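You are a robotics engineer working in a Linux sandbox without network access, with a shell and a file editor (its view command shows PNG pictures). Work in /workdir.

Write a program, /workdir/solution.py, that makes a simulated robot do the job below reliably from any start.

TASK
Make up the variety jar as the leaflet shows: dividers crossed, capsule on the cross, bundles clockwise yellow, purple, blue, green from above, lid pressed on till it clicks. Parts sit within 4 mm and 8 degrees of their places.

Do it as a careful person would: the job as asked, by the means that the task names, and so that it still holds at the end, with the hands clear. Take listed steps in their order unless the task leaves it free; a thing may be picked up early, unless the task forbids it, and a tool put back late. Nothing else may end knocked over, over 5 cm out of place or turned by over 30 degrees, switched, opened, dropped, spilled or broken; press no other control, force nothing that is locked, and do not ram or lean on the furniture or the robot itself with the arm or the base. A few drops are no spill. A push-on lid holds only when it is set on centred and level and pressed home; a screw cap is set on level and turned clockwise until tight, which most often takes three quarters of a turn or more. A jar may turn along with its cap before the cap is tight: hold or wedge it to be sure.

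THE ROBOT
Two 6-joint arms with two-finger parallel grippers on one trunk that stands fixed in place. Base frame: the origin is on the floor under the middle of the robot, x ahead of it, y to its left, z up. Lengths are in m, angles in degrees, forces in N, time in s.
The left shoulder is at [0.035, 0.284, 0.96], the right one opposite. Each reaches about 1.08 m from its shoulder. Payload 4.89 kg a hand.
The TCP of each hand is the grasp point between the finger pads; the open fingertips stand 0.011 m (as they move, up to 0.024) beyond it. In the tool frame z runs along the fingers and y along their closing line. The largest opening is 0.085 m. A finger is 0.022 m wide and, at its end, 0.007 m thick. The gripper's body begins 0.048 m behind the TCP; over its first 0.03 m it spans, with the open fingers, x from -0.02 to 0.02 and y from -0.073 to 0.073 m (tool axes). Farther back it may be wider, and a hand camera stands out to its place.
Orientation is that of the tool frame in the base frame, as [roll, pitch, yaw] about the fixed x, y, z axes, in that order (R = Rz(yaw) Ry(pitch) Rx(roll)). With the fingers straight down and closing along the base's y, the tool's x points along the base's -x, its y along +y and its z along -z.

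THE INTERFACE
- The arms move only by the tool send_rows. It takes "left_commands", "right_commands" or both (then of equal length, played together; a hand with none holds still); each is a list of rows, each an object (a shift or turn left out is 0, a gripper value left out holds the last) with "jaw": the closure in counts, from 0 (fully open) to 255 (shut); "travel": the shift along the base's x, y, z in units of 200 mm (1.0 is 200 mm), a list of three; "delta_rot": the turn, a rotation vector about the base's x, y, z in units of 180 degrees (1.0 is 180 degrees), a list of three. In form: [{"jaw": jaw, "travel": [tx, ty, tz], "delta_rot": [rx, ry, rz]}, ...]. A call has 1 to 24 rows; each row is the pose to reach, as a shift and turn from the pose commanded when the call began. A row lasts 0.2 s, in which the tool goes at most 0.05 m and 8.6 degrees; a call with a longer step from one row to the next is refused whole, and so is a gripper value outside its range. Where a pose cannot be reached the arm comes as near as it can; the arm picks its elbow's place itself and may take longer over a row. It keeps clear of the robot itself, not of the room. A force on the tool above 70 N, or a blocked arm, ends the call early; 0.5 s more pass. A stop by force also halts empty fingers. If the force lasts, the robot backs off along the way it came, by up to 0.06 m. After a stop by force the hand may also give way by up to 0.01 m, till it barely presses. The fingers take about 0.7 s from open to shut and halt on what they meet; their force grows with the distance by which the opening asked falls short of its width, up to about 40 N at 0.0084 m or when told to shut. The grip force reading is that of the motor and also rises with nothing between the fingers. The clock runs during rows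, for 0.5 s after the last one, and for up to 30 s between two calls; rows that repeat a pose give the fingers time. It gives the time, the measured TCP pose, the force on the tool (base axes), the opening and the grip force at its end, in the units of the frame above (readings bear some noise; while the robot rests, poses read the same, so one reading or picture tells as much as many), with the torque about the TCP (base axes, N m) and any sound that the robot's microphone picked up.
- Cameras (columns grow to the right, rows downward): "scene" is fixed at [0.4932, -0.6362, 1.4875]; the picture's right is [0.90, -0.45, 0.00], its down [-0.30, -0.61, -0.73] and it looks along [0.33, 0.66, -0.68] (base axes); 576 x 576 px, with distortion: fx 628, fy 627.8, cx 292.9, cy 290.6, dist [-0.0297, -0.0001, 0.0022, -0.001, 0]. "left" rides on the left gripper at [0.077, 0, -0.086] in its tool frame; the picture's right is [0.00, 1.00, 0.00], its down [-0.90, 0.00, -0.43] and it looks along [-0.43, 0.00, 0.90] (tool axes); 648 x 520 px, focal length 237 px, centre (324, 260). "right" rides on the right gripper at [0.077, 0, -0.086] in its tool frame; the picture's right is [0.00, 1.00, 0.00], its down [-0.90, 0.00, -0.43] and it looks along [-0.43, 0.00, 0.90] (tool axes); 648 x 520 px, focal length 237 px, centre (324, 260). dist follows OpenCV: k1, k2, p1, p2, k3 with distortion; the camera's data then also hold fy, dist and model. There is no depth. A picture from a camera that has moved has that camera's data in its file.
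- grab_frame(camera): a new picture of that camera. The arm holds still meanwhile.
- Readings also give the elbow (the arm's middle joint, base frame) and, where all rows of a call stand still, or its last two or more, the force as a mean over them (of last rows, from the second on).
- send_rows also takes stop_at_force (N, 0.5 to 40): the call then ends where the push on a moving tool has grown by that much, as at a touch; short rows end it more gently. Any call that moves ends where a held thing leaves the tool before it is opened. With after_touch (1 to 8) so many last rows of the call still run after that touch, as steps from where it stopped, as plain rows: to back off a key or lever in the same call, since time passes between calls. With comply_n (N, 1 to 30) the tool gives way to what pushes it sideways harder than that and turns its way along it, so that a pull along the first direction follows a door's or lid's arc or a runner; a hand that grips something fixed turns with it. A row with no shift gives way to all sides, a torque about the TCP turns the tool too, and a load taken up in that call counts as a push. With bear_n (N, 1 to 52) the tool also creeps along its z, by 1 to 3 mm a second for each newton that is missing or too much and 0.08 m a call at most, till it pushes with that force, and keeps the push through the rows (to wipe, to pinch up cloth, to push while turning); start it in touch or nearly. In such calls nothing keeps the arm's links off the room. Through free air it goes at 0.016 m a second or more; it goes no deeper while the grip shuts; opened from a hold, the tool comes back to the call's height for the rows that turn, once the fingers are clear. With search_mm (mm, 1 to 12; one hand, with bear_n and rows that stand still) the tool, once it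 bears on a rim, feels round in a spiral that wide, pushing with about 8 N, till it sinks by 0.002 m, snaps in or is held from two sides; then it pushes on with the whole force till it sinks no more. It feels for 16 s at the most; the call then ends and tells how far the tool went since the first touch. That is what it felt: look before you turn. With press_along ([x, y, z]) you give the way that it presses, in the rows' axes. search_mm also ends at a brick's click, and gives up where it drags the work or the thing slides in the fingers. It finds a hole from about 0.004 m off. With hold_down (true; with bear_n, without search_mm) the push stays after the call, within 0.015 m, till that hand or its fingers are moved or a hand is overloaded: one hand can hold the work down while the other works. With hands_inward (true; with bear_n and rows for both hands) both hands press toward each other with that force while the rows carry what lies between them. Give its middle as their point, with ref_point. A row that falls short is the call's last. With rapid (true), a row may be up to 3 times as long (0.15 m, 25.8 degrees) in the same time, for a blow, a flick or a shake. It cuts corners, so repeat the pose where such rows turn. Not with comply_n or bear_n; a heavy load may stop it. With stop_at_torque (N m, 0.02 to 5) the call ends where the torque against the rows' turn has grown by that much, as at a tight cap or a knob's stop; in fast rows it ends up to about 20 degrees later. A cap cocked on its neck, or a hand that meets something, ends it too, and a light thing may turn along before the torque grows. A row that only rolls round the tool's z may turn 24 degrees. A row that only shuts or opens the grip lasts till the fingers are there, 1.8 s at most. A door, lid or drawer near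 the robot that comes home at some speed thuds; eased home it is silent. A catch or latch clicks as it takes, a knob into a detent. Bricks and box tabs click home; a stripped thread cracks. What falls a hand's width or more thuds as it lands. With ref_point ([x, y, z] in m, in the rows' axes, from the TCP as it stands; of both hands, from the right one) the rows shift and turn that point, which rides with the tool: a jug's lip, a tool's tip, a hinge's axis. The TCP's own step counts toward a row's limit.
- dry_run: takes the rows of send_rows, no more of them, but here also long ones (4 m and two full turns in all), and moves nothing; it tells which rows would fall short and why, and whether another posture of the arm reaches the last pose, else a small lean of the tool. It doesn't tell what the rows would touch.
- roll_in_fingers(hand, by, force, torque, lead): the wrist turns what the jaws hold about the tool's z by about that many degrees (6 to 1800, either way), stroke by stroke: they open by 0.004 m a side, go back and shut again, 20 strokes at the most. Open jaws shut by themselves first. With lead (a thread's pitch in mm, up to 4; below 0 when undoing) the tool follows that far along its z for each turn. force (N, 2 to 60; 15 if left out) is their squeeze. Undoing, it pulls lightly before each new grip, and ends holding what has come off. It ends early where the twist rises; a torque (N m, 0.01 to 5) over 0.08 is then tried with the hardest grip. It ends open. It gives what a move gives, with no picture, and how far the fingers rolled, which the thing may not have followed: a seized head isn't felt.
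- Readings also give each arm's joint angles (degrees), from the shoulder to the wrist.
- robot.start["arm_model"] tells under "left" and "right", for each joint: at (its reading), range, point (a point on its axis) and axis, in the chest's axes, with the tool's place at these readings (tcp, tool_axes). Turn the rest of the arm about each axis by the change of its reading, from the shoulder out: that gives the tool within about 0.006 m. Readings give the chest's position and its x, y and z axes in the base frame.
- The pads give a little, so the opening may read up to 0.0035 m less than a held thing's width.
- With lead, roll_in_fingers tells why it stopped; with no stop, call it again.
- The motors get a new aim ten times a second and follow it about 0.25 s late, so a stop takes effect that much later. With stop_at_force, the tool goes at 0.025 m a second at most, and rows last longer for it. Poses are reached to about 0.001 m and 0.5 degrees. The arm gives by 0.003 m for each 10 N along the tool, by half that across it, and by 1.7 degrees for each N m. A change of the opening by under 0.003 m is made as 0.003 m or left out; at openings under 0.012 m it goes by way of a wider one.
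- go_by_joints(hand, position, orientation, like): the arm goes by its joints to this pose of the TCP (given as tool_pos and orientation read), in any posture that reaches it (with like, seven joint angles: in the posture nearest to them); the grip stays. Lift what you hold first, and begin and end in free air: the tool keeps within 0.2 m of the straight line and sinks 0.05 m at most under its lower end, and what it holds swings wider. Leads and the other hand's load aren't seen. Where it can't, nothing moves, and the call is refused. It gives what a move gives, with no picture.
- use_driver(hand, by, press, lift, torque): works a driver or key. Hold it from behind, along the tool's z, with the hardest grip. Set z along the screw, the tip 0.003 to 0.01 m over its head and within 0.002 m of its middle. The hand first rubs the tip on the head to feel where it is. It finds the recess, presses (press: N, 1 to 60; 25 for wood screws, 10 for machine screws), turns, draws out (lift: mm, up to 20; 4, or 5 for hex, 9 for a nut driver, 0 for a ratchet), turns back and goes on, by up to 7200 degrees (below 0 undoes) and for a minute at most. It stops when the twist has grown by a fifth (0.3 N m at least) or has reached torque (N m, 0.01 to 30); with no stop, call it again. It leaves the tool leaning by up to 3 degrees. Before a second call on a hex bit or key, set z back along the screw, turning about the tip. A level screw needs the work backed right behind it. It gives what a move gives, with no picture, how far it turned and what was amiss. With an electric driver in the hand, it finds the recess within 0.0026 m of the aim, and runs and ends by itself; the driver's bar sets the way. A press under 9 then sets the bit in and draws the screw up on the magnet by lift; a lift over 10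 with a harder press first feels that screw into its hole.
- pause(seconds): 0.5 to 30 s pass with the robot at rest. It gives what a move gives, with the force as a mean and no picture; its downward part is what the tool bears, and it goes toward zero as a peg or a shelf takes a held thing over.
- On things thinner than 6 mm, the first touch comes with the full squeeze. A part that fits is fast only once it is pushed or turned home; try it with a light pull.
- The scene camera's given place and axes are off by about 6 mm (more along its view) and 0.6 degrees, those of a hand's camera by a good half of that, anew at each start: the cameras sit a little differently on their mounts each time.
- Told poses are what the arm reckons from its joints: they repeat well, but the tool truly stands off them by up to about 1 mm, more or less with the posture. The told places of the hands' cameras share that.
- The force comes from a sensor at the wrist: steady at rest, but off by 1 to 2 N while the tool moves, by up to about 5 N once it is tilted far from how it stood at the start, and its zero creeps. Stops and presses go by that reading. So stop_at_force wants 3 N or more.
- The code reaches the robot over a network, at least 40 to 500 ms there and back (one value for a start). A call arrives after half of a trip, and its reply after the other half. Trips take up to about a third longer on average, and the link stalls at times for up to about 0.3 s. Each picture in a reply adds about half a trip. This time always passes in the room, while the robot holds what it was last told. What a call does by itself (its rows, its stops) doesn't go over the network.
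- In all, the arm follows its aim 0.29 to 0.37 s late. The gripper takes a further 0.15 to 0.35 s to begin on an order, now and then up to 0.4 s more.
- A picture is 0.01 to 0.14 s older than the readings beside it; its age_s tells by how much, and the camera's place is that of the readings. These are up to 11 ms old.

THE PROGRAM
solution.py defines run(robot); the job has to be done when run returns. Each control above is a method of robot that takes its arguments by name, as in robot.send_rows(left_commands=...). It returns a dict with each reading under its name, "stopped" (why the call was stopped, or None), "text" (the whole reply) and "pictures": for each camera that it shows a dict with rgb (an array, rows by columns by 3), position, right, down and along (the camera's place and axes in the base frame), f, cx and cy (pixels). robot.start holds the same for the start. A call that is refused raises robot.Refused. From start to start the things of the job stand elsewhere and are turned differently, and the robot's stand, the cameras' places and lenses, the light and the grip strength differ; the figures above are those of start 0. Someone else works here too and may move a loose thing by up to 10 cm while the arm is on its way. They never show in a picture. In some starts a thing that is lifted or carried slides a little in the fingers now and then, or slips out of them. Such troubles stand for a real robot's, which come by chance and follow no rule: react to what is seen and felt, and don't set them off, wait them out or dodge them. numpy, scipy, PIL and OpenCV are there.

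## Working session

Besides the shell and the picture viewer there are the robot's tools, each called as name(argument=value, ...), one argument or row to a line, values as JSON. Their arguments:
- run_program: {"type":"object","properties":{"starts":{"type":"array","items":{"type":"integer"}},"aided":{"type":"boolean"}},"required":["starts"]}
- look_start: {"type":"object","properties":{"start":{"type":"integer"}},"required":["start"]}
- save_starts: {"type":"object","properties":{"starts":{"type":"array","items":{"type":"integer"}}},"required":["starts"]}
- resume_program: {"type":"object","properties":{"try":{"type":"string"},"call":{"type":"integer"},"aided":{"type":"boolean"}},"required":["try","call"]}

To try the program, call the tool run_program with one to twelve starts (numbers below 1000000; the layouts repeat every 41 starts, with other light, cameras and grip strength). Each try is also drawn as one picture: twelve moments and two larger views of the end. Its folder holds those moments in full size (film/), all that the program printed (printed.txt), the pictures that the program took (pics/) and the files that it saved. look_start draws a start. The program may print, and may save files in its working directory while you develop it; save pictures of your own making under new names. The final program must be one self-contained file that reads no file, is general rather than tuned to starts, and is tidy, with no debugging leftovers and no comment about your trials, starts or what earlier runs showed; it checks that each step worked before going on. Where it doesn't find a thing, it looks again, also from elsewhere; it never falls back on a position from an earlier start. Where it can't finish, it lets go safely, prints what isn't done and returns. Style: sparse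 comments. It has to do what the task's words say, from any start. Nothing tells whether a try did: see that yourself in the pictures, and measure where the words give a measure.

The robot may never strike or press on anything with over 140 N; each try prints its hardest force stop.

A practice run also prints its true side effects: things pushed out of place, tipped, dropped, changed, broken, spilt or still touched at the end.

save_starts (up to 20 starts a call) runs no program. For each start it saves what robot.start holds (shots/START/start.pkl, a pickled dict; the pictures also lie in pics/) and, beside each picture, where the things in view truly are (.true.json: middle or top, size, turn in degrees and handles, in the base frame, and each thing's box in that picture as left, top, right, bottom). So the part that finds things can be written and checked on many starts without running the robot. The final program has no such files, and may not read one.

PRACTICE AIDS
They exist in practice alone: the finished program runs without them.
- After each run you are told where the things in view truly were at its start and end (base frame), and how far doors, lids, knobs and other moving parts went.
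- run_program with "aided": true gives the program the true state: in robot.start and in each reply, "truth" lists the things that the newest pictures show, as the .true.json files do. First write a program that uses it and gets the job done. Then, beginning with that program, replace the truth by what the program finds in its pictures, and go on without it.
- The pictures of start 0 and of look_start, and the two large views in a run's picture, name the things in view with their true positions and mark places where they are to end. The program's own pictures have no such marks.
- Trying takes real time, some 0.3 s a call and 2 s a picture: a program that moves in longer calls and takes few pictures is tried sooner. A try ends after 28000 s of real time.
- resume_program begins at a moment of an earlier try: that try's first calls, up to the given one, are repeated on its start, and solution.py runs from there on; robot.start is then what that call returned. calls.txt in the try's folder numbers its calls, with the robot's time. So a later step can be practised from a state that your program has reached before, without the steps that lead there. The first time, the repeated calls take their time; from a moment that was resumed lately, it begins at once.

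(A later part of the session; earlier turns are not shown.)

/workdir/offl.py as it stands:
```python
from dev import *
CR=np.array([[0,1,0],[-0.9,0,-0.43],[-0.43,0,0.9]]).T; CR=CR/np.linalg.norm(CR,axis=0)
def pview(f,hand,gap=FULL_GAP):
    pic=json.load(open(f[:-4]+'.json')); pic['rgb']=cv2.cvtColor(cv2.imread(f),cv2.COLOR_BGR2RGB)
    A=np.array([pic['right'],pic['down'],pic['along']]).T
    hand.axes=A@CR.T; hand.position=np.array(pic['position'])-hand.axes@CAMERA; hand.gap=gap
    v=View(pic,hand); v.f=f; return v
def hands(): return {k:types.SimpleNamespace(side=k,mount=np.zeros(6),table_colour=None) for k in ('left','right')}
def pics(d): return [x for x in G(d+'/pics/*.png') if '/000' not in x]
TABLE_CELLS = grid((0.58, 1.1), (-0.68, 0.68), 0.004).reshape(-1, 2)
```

run_program(
  starts=[229,230,231,232,233,234,235,236,237,238,239,240],
)

```text
start 229: the program ran to its end; ended at 508 s after 251 calls; force stops 0; side effects: none; picture: runs/099_start229/film.png
truly, at the start (base frame, m): slotted divider middle [0.712, 0.238, 0.798], turned -103.0 degrees; slotted divider middle [0.771, 0.225, 0.798], turned -103.0 degrees; drying capsule middle [0.722, -0.149, 0.752], turned -57.0 degrees; small bundle middle [0.923, -0.402, 0.799], turned -73.0 degrees; small bundle middle [0.798, -0.375, 0.799], turned -61.0 degrees; small bundle middle [0.847, -0.451, 0.799], turned -49.0 degrees; small bundle middle [0.874, -0.326, 0.799], turned -37.0 degrees; knobbed copper lid middle [0.929, 0.481, 0.757], turned 44.0 degrees; divider stand middle [0.742, 0.231, 0.755], turned -103.0 degrees; variety jar middle [0.775, -0.02, 0.817], turned -90.0 degrees; bundle tray middle [0.861, -0.389, 0.748], turned -58.0 degrees
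truly, at the end (base frame, m): slotted divider middle [0.776, -0.02, 0.8], turned -90.0 degrees; slotted divider middle [0.776, -0.02, 0.8], turned 180.0 degrees; small bundle middle [0.754, 0.004, 0.805], turned -80.0 degrees; small bundle middle [0.754, -0.041, 0.805], turned -55.0 degrees; small bundle middle [0.799, -0.041, 0.805], turned -50.0 degrees; small bundle middle [0.798, 0.003, 0.805], turned -31.0 degrees; knobbed copper lid middle [0.775, -0.02, 0.894], turned 44.0 degrees
slot-down divider: it slipped out of the fingers

start 230: the program ran to its end; ended at 538 s after 240 calls; force stops 0; side effects: none; picture: runs/099_start230/film.png
truly, at the start (base frame, m): slotted divider middle [0.789, 0.222, 0.798], turned -85.0 degrees; slotted divider middle [0.848, 0.227, 0.798], turned -85.0 degrees; drying capsule middle [0.847, 0.485, 0.752], turned 54.0 degrees; small bundle middle [0.767, -0.198, 0.799], turned -110.0 degrees; small bundle middle [0.685, -0.101, 0.799], turned -98.0 degrees; small bundle middle [0.678, -0.191, 0.799], turned -86.0 degrees; small bundle middle [0.775, -0.109, 0.799], turned -74.0 degrees; knobbed copper lid middle [0.951, 0.451, 0.757], turned 18.0 degrees; bundle tray middle [0.726, -0.15, 0.748], turned -95.0 degrees; variety jar middle [0.775, 0.08, 0.817], turned -90.0 degrees; divider stand middle [0.818, 0.224, 0.755], turned -85.0 degrees
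truly, at the end (base frame, m): slotted divider middle [0.774, 0.078, 0.8], turned 88.0 degrees; slotted divider middle [0.774, 0.078, 0.8], turned -2.0 degrees; small bundle middle [0.753, 0.1, 0.805], turned -84.0 degrees; small bundle middle [0.752, 0.056, 0.805], turned -102.0 degrees; small bundle middle [0.795, 0.054, 0.805], turned -77.0 degrees; knobbed copper lid middle [0.775, 0.078, 0.894], turned 18.0 degrees

start 231: the program ran to its end; ended at 486 s after 236 calls; force stops 0; side effects: none; picture: runs/099_start231/film.png
truly, at the start (base frame, m): slotted divider middle [0.715, 0.319, 0.798], turned -88.0 degrees; slotted divider middle [0.775, 0.321, 0.798], turned -88.0 degrees; drying capsule middle [0.724, 0.214, 0.752], turned 64.0 degrees; small bundle middle [0.804, -0.285, 0.799], turned -87.0 degrees; small bundle middle [0.69, -0.228, 0.799], turned -75.0 degrees; small bundle middle [0.718, -0.313, 0.799], turned -63.0 degrees; small bundle middle [0.775, -0.199, 0.799], turned -51.0 degrees; knobbed copper lid middle [0.855, 0.484, 0.757], turned -60.0 degrees; divider stand middle [0.745, 0.32, 0.755], turned -88.0 degrees; bundle tray middle [0.747, -0.256, 0.748], turned -72.0 degrees; variety jar middle [0.775, 0.03, 0.817], turned -90.0 degrees
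truly, at the end (base frame, m): slotted divider middle [0.777, 0.031, 0.8], turned 89.0 degrees; slotted divider middle [0.777, 0.031, 0.8], turned 0.0 degrees; small bundle middle [0.754, 0.053, 0.805], turned -85.0 degrees; small bundle middle [0.754, 0.008, 0.805], turned -82.0 degrees; small bundle middle [0.8, 0.009, 0.805], turned -60.0 degrees; knobbed copper lid middle [0.776, 0.031, 0.894], turned -60.0 degrees

start 232: the program ran to its end; ended at 526 s after 233 calls; force stops 0; side effects: none; picture: runs/099_start232/film.png
truly, at the start (base frame, m): slotted divider middle [0.805, 0.262, 0.798], turned -110.0 degrees; slotted divider middle [0.861, 0.241, 0.798], turned -110.0 degrees; drying capsule middle [0.612, 0.074, 0.752], turned 176.0 degrees; small bundle middle [0.842, -0.3, 0.799], turned -101.0 degrees; small bundle middle [0.746, -0.217, 0.799], turned -89.0 degrees; small bundle middle [0.752, -0.306, 0.799], turned -77.0 degrees; small bundle middle [0.836, -0.211, 0.799], turned -65.0 degrees; knobbed copper lid middle [0.756, 0.41, 0.757], turned 0.0 degrees; bundle tray middle [0.794, -0.258, 0.748], turned -86.0 degrees; divider stand middle [0.833, 0.252, 0.755], turned -110.0 degrees; variety jar middle [0.775, 0.03, 0.817], turned -90.0 degrees
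truly, at the end (base frame, m): slotted divider middle [0.775, 0.031, 0.8], turned -90.0 degrees; slotted divider middle [0.775, 0.032, 0.8], turned 180.0 degrees; small bundle middle [0.753, 0.054, 0.805], turned -101.0 degrees; small bundle middle [0.753, 0.009, 0.805], turned -77.0 degrees; small bundle middle [0.797, 0.01, 0.805], turned -81.0 degrees; knobbed copper lid middle [0.775, 0.031, 0.894], turned -3.0 degrees

start 233: the program ran to its end; ended at 500 s after 238 calls; force stops 0; side effects: none; picture: runs/099_start233/film.png
truly, at the start (base frame, m): slotted divider middle [0.833, 0.196, 0.798], turned -82.0 degrees; slotted divider middle [0.892, 0.205, 0.798], turned -82.0 degrees; drying capsule middle [0.643, -0.105, 0.752], turned 178.0 degrees; small bundle middle [0.824, -0.321, 0.799], turned -119.0 degrees; small bundle middle [0.758, -0.212, 0.799], turned -107.0 degrees; small bundle middle [0.737, -0.299, 0.799], turned -95.0 degrees; small bundle middle [0.845, -0.233, 0.799], turned -83.0 degrees; knobbed copper lid middle [0.861, 0.438, 0.757], turned 45.0 degrees; bundle tray middle [0.791, -0.266, 0.748], turned -104.0 degrees; divider stand middle [0.862, 0.2, 0.755], turned -82.0 degrees; variety jar middle [0.775, -0.02, 0.817], turned -90.0 degrees
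truly, at the end (base frame, m): slotted divider middle [0.778, -0.021, 0.8], turned 89.0 degrees; slotted divider middle [0.778, -0.021, 0.8], turned -1.0 degrees; small bundle middle [0.755, 0.002, 0.805], turned -126.0 degrees; small bundle middle [0.755, -0.043, 0.805], turned -102.0 degrees; small bundle middle [0.799, -0.044, 0.805], turned -108.0 degrees; knobbed copper lid middle [0.777, -0.021, 0.894], turned 45.0 degrees

start 234: the program ran to its end; ended at 545 s after 239 calls; force stops 0; side effects: none; picture: runs/099_start234/film.png
truly, at the start (base frame, m): slotted divider middle [0.72, 0.306, 0.798], turned -80.0 degrees; slotted divider middle [0.779, 0.317, 0.798], turned -80.0 degrees; drying capsule middle [0.829, 0.216, 0.752], turned -112.0 degrees; small bundle middle [0.914, -0.306, 0.799], turned -117.0 degrees; small bundle middle [0.844, -0.2, 0.799], turned -105.0 degrees; small bundle middle [0.826, -0.288, 0.799], turned -93.0 degrees; small bundle middle [0.933, -0.218, 0.799], turned -81.0 degrees; knobbed copper lid middle [0.821, 0.514, 0.757], turned -78.0 degrees; divider stand middle [0.749, 0.312, 0.755], turned -80.0 degrees; variety jar middle [0.825, 0.08, 0.817], turned -90.0 degrees
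truly, at the end (base frame, m): slotted divider middle [0.825, 0.079, 0.8], turned 90.0 degrees; slotted divider middle [0.825, 0.079, 0.8], turned 0.0 degrees; small bundle middle [0.802, 0.101, 0.805], turned -106.0 degrees; small bundle middle [0.803, 0.056, 0.805], turned -97.0 degrees; small bundle middle [0.846, 0.056, 0.805], turned -64.0 degrees; knobbed copper lid middle [0.826, 0.079, 0.894], turned -78.0 degrees

start 235: the program ran to its end; ended at 699 s after 309 calls; force stops 0; side effects: none; picture: runs/099_start235/film.png
truly, at the start (base frame, m): slotted divider middle [0.764, 0.305, 0.798], turned -108.0 degrees; slotted divider middle [0.821, 0.287, 0.798], turned -108.0 degrees; drying capsule middle [0.838, 0.029, 0.752], turned -118.0 degrees; small bundle middle [0.832, -0.214, 0.799], turned -132.0 degrees; small bundle middle [0.792, -0.093, 0.799], turned -120.0 degrees; small bundle middle [0.752, -0.174, 0.799], turned -108.0 degrees; small bundle middle [0.873, -0.134, 0.799], turned -96.0 degrees; knobbed copper lid middle [0.918, 0.491, 0.757], turned 62.0 degrees; divider stand middle [0.792, 0.296, 0.755], turned -108.0 degrees; variety jar middle [0.825, 0.13, 0.817], turned -90.0 degrees
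truly, at the end (base frame, m): slotted divider middle [0.828, 0.129, 0.8], turned -91.0 degrees; slotted divider middle [0.828, 0.129, 0.8], turned 176.0 degrees; small bundle middle [0.806, 0.151, 0.805], turned -101.0 degrees; small bundle middle [0.804, 0.108, 0.805], turned -128.0 degrees; small bundle middle [0.849, 0.106, 0.805], turned -105.0 degrees; small bundle middle [0.85, 0.15, 0.805], turned -56.0 degrees; knobbed copper lid middle [0.827, 0.13, 0.894], turned 63.0 degrees
lid: it slipped out of the fingers

start 236: the program ran to its end; ended at 503 s after 244 calls; force stops 0; side effects: none; picture: runs/099_start236/film.png
truly, at the start (base frame, m): slotted divider middle [0.834, 0.302, 0.798], turned -102.0 degrees; slotted divider middle [0.893, 0.29, 0.798], turned -102.0 degrees; drying capsule middle [0.69, 0.187, 0.752], turned -68.0 degrees; small bundle middle [0.878, -0.216, 0.799], turned -107.0 degrees; small bundle middle [0.791, -0.124, 0.799], turned -95.0 degrees; small bundle middle [0.789, -0.214, 0.799], turned -83.0 degrees; small bundle middle [0.881, -0.126, 0.799], turned -71.0 degrees; knobbed copper lid middle [0.868, 0.495, 0.757], turned 145.0 degrees
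truly, at the end (base frame, m): slotted divider middle [0.826, 0.079, 0.8], turned -90.0 degrees; slotted divider middle [0.826, 0.079, 0.8], turned -180.0 degrees; small bundle middle [0.804, 0.102, 0.805], turned -97.0 degrees; small bundle middle [0.805, 0.058, 0.805], turned -98.0 degrees; small bundle middle [0.849, 0.056, 0.805], turned -75.0 degrees; knobbed copper lid middle [0.826, 0.079, 0.894], turned 145.0 degrees

start 237: the program ran to its end; ended at 544 s after 236 calls; force stops 0; side effects: none; picture: runs/099_start237/film.png
truly, at the start (base frame, m): slotted divider middle [0.679, 0.171, 0.798], turned -69.0 degrees; slotted divider middle [0.735, 0.193, 0.798], turned -69.0 degrees; drying capsule middle [0.934, 0.043, 0.752], turned -102.0 degrees; small bundle middle [0.878, -0.311, 0.799], turned -68.0 degrees; small bundle middle [0.752, -0.292, 0.799], turned -56.0 degrees; small bundle middle [0.806, -0.365, 0.799], turned -44.0 degrees; small bundle middle [0.825, -0.239, 0.799], turned -32.0 degrees; knobbed copper lid middle [0.958, 0.324, 0.757], turned 141.0 degrees; bundle tray middle [0.815, -0.302, 0.748], turned -53.0 degrees; divider stand middle [0.707, 0.182, 0.755], turned -69.0 degrees; variety jar middle [0.775, -0.02, 0.817], turned -90.0 degrees
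truly, at the end (base frame, m): slotted divider middle [0.776, -0.02, 0.8], turned 89.0 degrees; slotted divider middle [0.776, -0.019, 0.8], turned -1.0 degrees; small bundle middle [0.755, 0.003, 0.805], turned -69.0 degrees; small bundle middle [0.754, -0.042, 0.805], turned -56.0 degrees; small bundle middle [0.798, -0.043, 0.805], turned -44.0 degrees; knobbed copper lid middle [0.775, -0.02, 0.894], turned 140.0 degrees

start 238: the program ran to its end; ended at 525 s after 233 calls; force stops 0; side effects: none; picture: runs/099_start238/film.png
truly, at the start (base frame, m): slotted divider middle [0.924, 0.361, 0.798], turned -110.0 degrees; slotted divider middle [0.98, 0.34, 0.798], turned -110.0 degrees; drying capsule middle [0.864, 0.524, 0.752], turned -139.0 degrees; small bundle middle [0.795, -0.198, 0.799], turned -132.0 degrees; small bundle middle [0.756, -0.077, 0.799], turned -120.0 degrees; small bundle middle [0.715, -0.157, 0.799], turned -108.0 degrees; small bundle middle [0.836, -0.117, 0.799], turned -96.0 degrees; knobbed copper lid middle [0.729, 0.289, 0.757], turned -156.0 degrees; bundle tray middle [0.775, -0.137, 0.748], turned -117.0 degrees; variety jar middle [0.825, 0.13, 0.817], turned -90.0 degrees
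truly, at the end (base frame, m): slotted divider middle [0.826, 0.129, 0.8], turned -90.0 degrees; slotted divider middle [0.826, 0.129, 0.8], turned -180.0 degrees; small bundle middle [0.804, 0.15, 0.805], turned -116.0 degrees; small bundle middle [0.804, 0.106, 0.805], turned -125.0 degrees; small bundle middle [0.849, 0.107, 0.805], turned -106.0 degrees; knobbed copper lid middle [0.825, 0.129, 0.894], turned -156.0 degrees

start 239: the program ran to its end; ended at 471 s after 232 calls; force stops 0; side effects: none; picture: runs/099_start239/film.png
truly, at the start (base frame, m): slotted divider middle [0.717, 0.432, 0.798], turned -85.0 degrees; slotted divider middle [0.777, 0.437, 0.798], turned -85.0 degrees; drying capsule middle [0.667, 0.22, 0.752], turned 111.0 degrees; small bundle middle [0.776, -0.145, 0.799], turned -105.0 degrees; small bundle middle [0.686, -0.055, 0.799], turned -93.0 degrees; small bundle middle [0.686, -0.145, 0.799], turned -81.0 degrees; small bundle middle [0.776, -0.055, 0.799], turned -69.0 degrees; knobbed copper lid middle [0.992, 0.478, 0.757], turned 91.0 degrees; divider stand middle [0.747, 0.435, 0.755], turned -85.0 degrees; variety jar middle [0.775, 0.13, 0.817], turned -90.0 degrees; bundle tray middle [0.731, -0.1, 0.748], turned -90.0 degrees
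truly, at the end (base frame, m): slotted divider middle [0.776, 0.13, 0.8], turned 91.0 degrees; slotted divider middle [0.776, 0.13, 0.8], turned 1.0 degrees; drying capsule middle [0.777, 0.13, 0.854], turned 91.0 degrees; small bundle middle [0.755, 0.151, 0.805], turned -98.0 degrees; small bundle middle [0.755, 0.106, 0.805], turned -94.0 degrees; small bundle middle [0.8, 0.108, 0.805], turned -75.0 degrees; small bundle middle [0.799, 0.151, 0.805], turned -81.0 degrees; knobbed copper lid middle [0.776, 0.13, 0.894], turned 91.0 degrees

start 240: the program ran to its end; ended at 656 s after 274 calls; force stops 0; side effects: none; picture: runs/099_start240/film.png
truly, at the start (base frame, m): slotted divider middle [0.787, 0.315, 0.798], turned -71.0 degrees; slotted divider middle [0.844, 0.334, 0.798], turned -71.0 degrees; drying capsule middle [0.785, -0.033, 0.752], turned -19.0 degrees; small bundle middle [0.916, -0.293, 0.799], turned -103.0 degrees; small bundle middle [0.822, -0.206, 0.799], turned -91.0 degrees; small bundle middle [0.826, -0.296, 0.799], turned -79.0 degrees; small bundle middle [0.912, -0.203, 0.799], turned -67.0 degrees; knobbed copper lid middle [0.689, 0.537, 0.757], turned -45.0 degrees; bundle tray middle [0.869, -0.25, 0.748], turned -88.0 degrees; variety jar middle [0.775, 0.08, 0.817], turned -90.0 degrees
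truly, at the end (base frame, m): slotted divider middle [0.776, 0.078, 0.8], turned 90.0 degrees; slotted divider middle [0.776, 0.078, 0.8], turned -2.0 degrees; small bundle middle [0.754, 0.101, 0.805], turned -69.0 degrees; small bundle middle [0.754, 0.056, 0.805], turned -100.0 degrees; small bundle middle [0.798, 0.056, 0.805], turned -81.0 degrees; knobbed copper lid middle [0.775, 0.079, 0.894], turned -44.0 degrees
lid: it has moved
```

```bash
cd /workdir && cmp solution.py solution_v094.py && echo same && wc -l solution.py && python3 lastin.py 099 "[(775,-20),(775,80),(775,30),(775,30),(775,-20),(825,80),(825,130),(825,80),(775,-20),(825,130),(775,130),(775,80)]"; ls -la v/a.png
```

```text
same
1601 solution.py
229 cross 0.9 mm 0 deg capsule 0.9 bundles [0.9 1.5 0.3 1.6]
230 cross 0.8 mm -2 deg capsule 0.7 bundles [1.5 3.1 1.3 0. ]
231 cross 1.3 mm 0 deg capsule 1.4 bundles [1.9 2.2 1.1 0.7]
232 cross 0.9 mm 0 deg capsule 0.9 bundles [1.7 0.9 0.8 0. ]
233 cross 0.8 mm -1 deg capsule 0.9 bundles [1.5 1.2 0.7 0.4]
234 cross 0.9 mm 0 deg capsule 1.2 bundles [1.8 2.5 2.2 1.9]
235 cross 2.0 mm -3 deg capsule 1.7 bundles [2.3 2.4 1.3 3.5]
236 cross 0.3 mm 0 deg capsule 0.6 bundles [0.7 1.5 0.9 2.6]
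237 cross 1.8 mm -1 deg capsule 2.0 bundles [2.4 0.7 1.1 2. ]
238 cross 1.5 mm 0 deg capsule 1.8 bundles [2.6 1.5 1.7 1.6]
239 cross 2.2 mm -14 deg capsule 5.5 bundles [9.8 3.4 4.6 6.1]
240 cross 2.1 mm -1 deg capsule 2.1 bundles [2.1 1.3 1.9 0.7]
-rw-r--r-- 1 agent agent 1232613 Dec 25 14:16 v/a.png
```

```bash
cd /workdir && grep -n "open(\|np.load\|pickle\|imwrite\|imread\|truth\|\.save(" solution.py; grep -n "#" solution.py | head -80; sed -n 1,60p solution.py
```

```text
252:    def open(self, gap):
1101:            hand.open(opening)
1118:            hand.open(hand.gap + 0.016)
1245:        hand.open(0.013)
1277:        hand.open(0.013)
1303:        grasp.hand.open(0.034)
1340:            hand.open(gap)
1344:        hand.open(2 * radius + 0.02)
1397:                    hand.open(0.028)
1416:            hand.open(0.028)
1459:        hand.open(hand.gap + 0.001)
1460:        hand.open(0.046)
1529:                    hand.open(0.045)
15:# Heights above the floor and sizes of the parts, in m.
25:STRAY = 0.0022  # A bundle farther than this from its place is shifted.
29:# The robot: the widest opening, the height for crossing the table, the arm's links and the camera on the tool.
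128:# An obstacle is a function that gives the distance of points from it.
367:# Hue, its tolerance and the range of saturation, in log colour ratios about the paper's white.
518:# What each thing looks like standing at the origin: a tint, whether it shows, and the points where.
"""Makes up the variety jar: crossed dividers, capsule, four bundles and the lid."""
import itertools
from contextlib import suppress
from dataclasses import dataclass, replace
from functools import cache, cached_property, partial

import cv2
import numpy as np
from scipy.ndimage import distance_transform_edt, gaussian_filter, map_coordinates, maximum_filter1d
from scipy.optimize import least_squares
from scipy.spatial.transform import Rotation

UP = np.array([0.0, 0.0, 1.0])

# Heights above the floor and sizes of the parts, in m.
TABLE = 0.740
JAR_FLOOR, JAR_RIM, JAR_INNER, JAR_OUTER = 0.750, 0.888, 0.0525, 0.0545
HOLDER_TOP, HOLDER_RADIUS, JAR_SETBACK = 0.770, 0.0745, 0.2
CARD, CARD_TOP, STAND_TOP = 0.101, 0.849, 0.770
CROSS_TOP = JAR_FLOOR + CARD
CAPSULE_RADIUS, CAPSULE_HEIGHT, CAPSULE_SLOT = 0.009, 0.024, 0.009
BUNDLE_RADIUS, BUNDLE_HEIGHT, BUNDLE_TOP = 0.019, 0.110, 0.854
LID_RADIUS, LID_HEIGHT = 0.0555, 0.034
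CAPSULE_SEAT, BUNDLE_SEAT, LID_SEAT = CROSS_TOP + CAPSULE_HEIGHT - CAPSULE_SLOT, JAR_FLOOR + BUNDLE_HEIGHT, 0.877
STRAY = 0.0022  # A bundle farther than this from its place is shifted.
CARDS = FIRST, SECOND = "slot-up divider", "slot-down divider"
QUARTERS = {"purple": (1, 1), "blue": (1, -1), "green": (-1, -1), "yellow": (-1, 1)}

# The robot: the widest opening, the height for crossing the table, the arm's links and the camera on the tool.
FULL_GAP = 0.0852
CRUISE = 0.96
UPPER_ARM, FOREARM = 0.425, 0.392
CAMERA = np.array([0.077, 0.0, -0.086])


class Trouble(Exception):
    """A step could not be done."""


class OutOfReach(Trouble):
    """No grasp will do."""


class Postponed(Exception):
    """A bundle has toppled; those that stand go in first, to make room."""


def unit(degrees):
    return np.array([np.cos(np.radians(degrees)), np.sin(np.radians(degrees))])


def bearing(vector):
    return np.degrees(np.arctan2(vector[1], vector[0]))


def wrap(degrees, period=360.0):
    return (degrees + period / 2) % period - period / 2


def point(xy, z):
```

View /workdir/v/a.png

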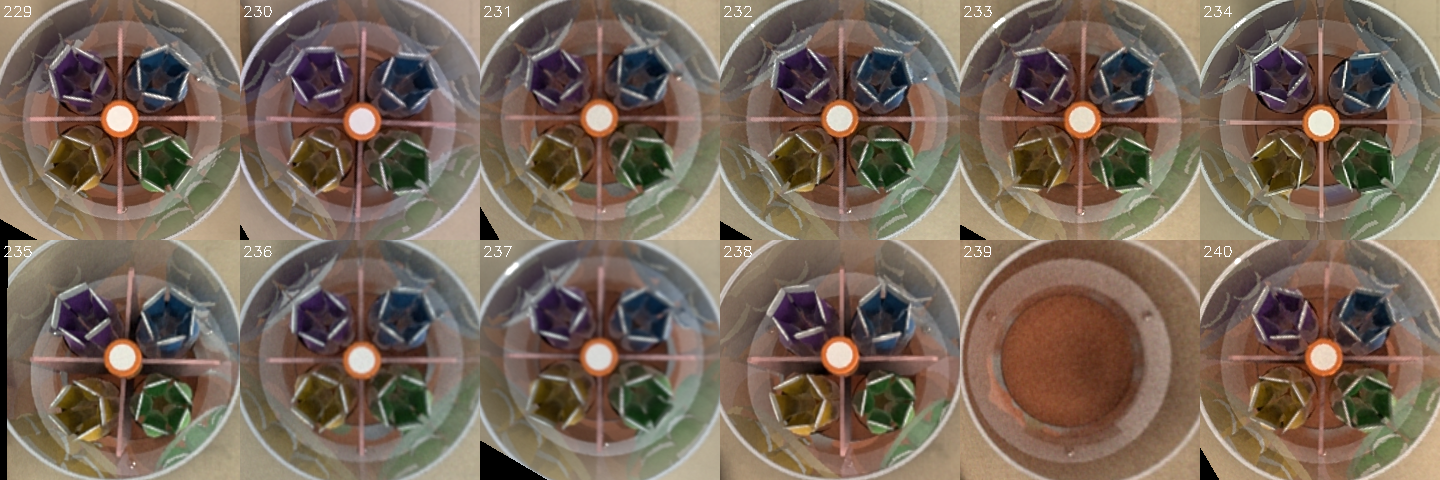

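```bash
cd /workdir && cat lastin.py; ls runs/099; ls runs/099/*239* | head -40
```

```text
from offl import *
import sys,re
def NOTE(*a): pass
ims=[]; J=eval(sys.argv[2])
for d in sorted(glob.glob(f'runs/{sys.argv[1]}_start*')):
    H=hands(); P=pics(d[5:])
    for s,h in H.items():
        mine=[f for f in P if s in f]
        h.table_colour=np.mean([pview(f,h).table_colour() for f in mine[:2]],0)
    # the jar: the calibration's first view looks down from 2 cm before it
    cal={s:[pview(f,H[s]) for f in P if s in f][2:7] for s in H}
    jar=guess=np.array(J[ims.__len__()])/1000
    for s in H:
        r=calibrate(cal[s],guess)
        if r: H[s].mount,jar=r
    for f in P[::-1][1:]:
        v=pview(f,H['left' if 'left' in f else 'right'])
        if 'right' in f and np.linalg.norm(v.eye[:2]-jar)<.1 and abs(v.eye[2]-1.04)<.012 and (j:=fit_rim(v,jar)) is not None: break
    s,m,y=fit_cross(v,j); ds,dm=fit_disc(v,point(m,CAPSULE_SEAT),.003)
    errs=[1000*np.linalg.norm(fit_crimps(v,point(j+.022*np.array(q),BUNDLE_SEAT),.007)[1]-j-.022*np.array(q)) for q in QUARTERS.values()]
    print(d[-3:],'cross %.1f mm %.0f deg'%(1000*np.linalg.norm(m-j),y),'capsule %.1f'%(1000*np.linalg.norm(dm-j)),'bundles',np.round(errs,1))
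    cells=j+grid((.06,-.06),(.06,-.06),-.0005)
    im=np.dstack([np.nan_to_num(v.sample(v.rgb[...,k],lift(cells,.858))) for k in (2,1,0)])
    im=cv2.convertScaleAbs(im,alpha=130/im.mean()*.8); cv2.putText(im,d[-3:],(2,16),0,.5,(255,255,255)); ims.append(im[:240,:240])
mont(ims,cols=6)ls: cannot access 'runs/099': No such file or directory
ls: cannot access 'runs/099/*239*': No such file or directory
```

```bash
cd /workdir && d=$(ls -d runs/099_start239); ls $d; ls $d/pics | grep png | tail -30; cat $d/printed.txt; tail -30 $d/calls.txt | cut -c1-200
```

```text
calls.txt
film
film.png
pics
printed.txt
solution.py
141_left.png
143_left.png
147_left.png
149_left.png
152_left.png
165_left.png
168_left.png
171_left.png
174_left.png
176_left.png
179_left.png
191_left.png
195_left.png
197_left.png
200_left.png
203_left.png
206_left.png
218_left.png
221_left.png
224_left.png
227_left.png
229_left.png
232_left.png
244_left.png
247_left.png
250_left.png
253_left.png
255_left.png
258_left.png
270_left.png
203 411.2 s send_rows
204 412.6 s send_rows
205 413.7 s send_rows
206 415.1 s send_rows
207 415.2 s grab_frame
208 423.1 s send_rows
209 424.1 s send_rows
210 424.2 s grab_frame
211 431.2 s send_rows
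212 431.3 s grab_frame
213 435.4 s send_rows
214 441.0 s send_rows
215 441.1 s grab_frame
216 443.3 s send_rows
217 443.4 s grab_frame
218 445.6 s send_rows
219 447.1 s send_rows
220 447.2 s grab_frame
221 448.6 s send_rows
222 453.6 s send_rows
223 454.5 s send_rows
224 455.5 s send_rows
225 458.1 s send_rows
226 459.8 s send_rows
227 461.8 s send_rows
228 462.9 s send_rows
229 464.1 s send_rows
230 466.2 s send_rows
231 466.3 s grab_frame
232 470.8 s send_rows
```

```bash
cd /workdir && cat offl.py
```

```text
from dev import *
CR=np.array([[0,1,0],[-0.9,0,-0.43],[-0.43,0,0.9]]).T; CR=CR/np.linalg.norm(CR,axis=0)
def pview(f,hand,gap=FULL_GAP):
    pic=json.load(open(f[:-4]+'.json')); pic['rgb']=cv2.cvtColor(cv2.imread(f),cv2.COLOR_BGR2RGB)
    A=np.array([pic['right'],pic['down'],pic['along']]).T
    hand.axes=A@CR.T; hand.position=np.array(pic['position'])-hand.axes@CAMERA; hand.gap=gap
    v=View(pic,hand); v.f=f; return v
def hands(): return {k:types.SimpleNamespace(side=k,mount=np.zeros(6),table_colour=None) for k in ('left','right')}
def pics(d): return [x for x in G(d+'/pics/*.png') if '/000' not in x]
TABLE_CELLS = grid((0.58, 1.1), (-0.68, 0.68), 0.004).reshape(-1, 2)
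```

```bash
cd /workdir && sed -e "s/if 'right' in f and np.linalg/if np.linalg/" -e "s/_start\*'))/_start239'))/" -e "s/print(d\[-3:\],/print(d[-3:],f,/" lastin.py > lastin2.py && python3 lastin2.py 099 "[(775,130)]" && python3 - <<'E'
import cv2,glob
a=cv2.imread('v/a.png')[:240,:240]
a=cv2.resize(a,(576,576))
f=sorted(glob.glob('runs/099_start239/film/*'))
print(f)
b=cv2.resize(cv2.imread(f[-1]),(576,576))
import numpy as np
cv2.imwrite('v/b239.png',np.hstack([a,b]))
E
```

```text
239 runs/099_start239/pics/247_left.png cross 0.9 mm 0 deg capsule 0.8 bundles [1.1 0.9 1.3 0.8]
['runs/099_start239/film/00_0s.png', 'runs/099_start239/film/01_36s.png', 'runs/099_start239/film/02_55s.png', 'runs/099_start239/film/03_83s.png', 'runs/099_start239/film/04_114s.png', 'runs/099_start239/film/05_136s.png', 'runs/099_start239/film/06_173s.png', 'runs/099_start239/film/07_202s.png', 'runs/099_start239/film/08_252s.png', 'runs/099_start239/film/09_324s.png', 'runs/099_start239/film/10_383s.png', 'runs/099_start239/film/11_471s.png']
```

View /workdir/v/b239.png

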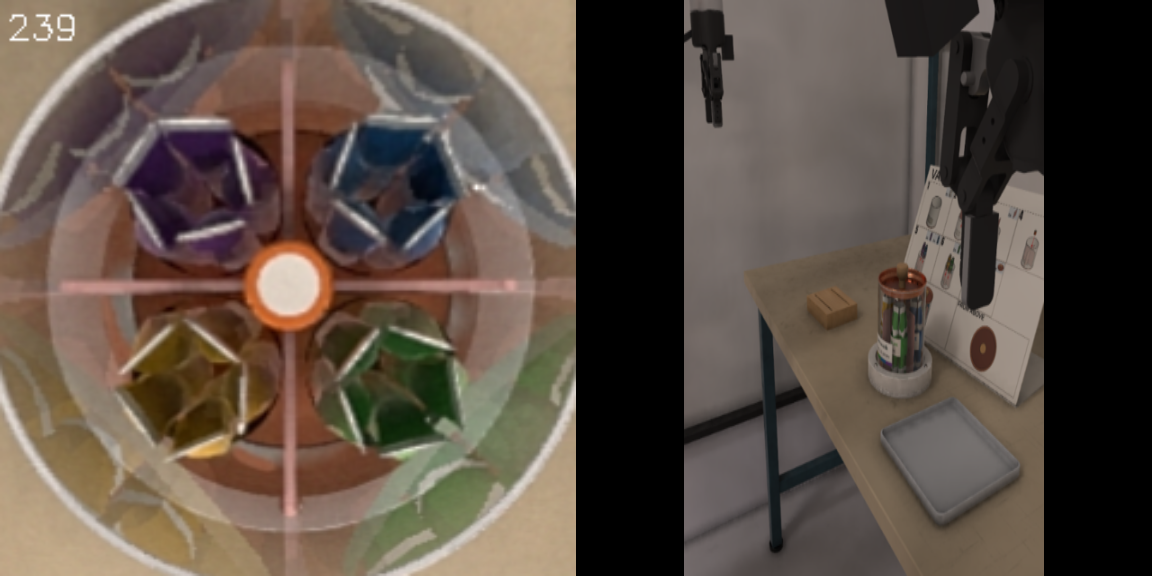

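```bash
cd /workdir && cmp solution.py runs/099_start239/solution.py && cmp solution.py runs/094_start217/solution.py && echo "same file as tried"; for d in runs/094_start* runs/099_start*; do if [ -s $d/printed.txt ]; then echo "$d: $(tr '\n' '|' < $d/printed.txt | cut -c1-300)"; fi; done
```

```text
same file as tried
runs/094_start217: slot-down divider: it slipped out of the fingers|
runs/094_start223: slot-down divider: the slots do not mesh|
runs/094_start225: slot-up divider: it slipped out of the fingers|
runs/094_start227: capsule: it has moved|
runs/094_start228: slot-down divider: the slots do not mesh|
runs/099_start229: slot-down divider: it slipped out of the fingers|
runs/099_start235: lid: it slipped out of the fingers|
runs/099_start240: lid: it has moved|
```

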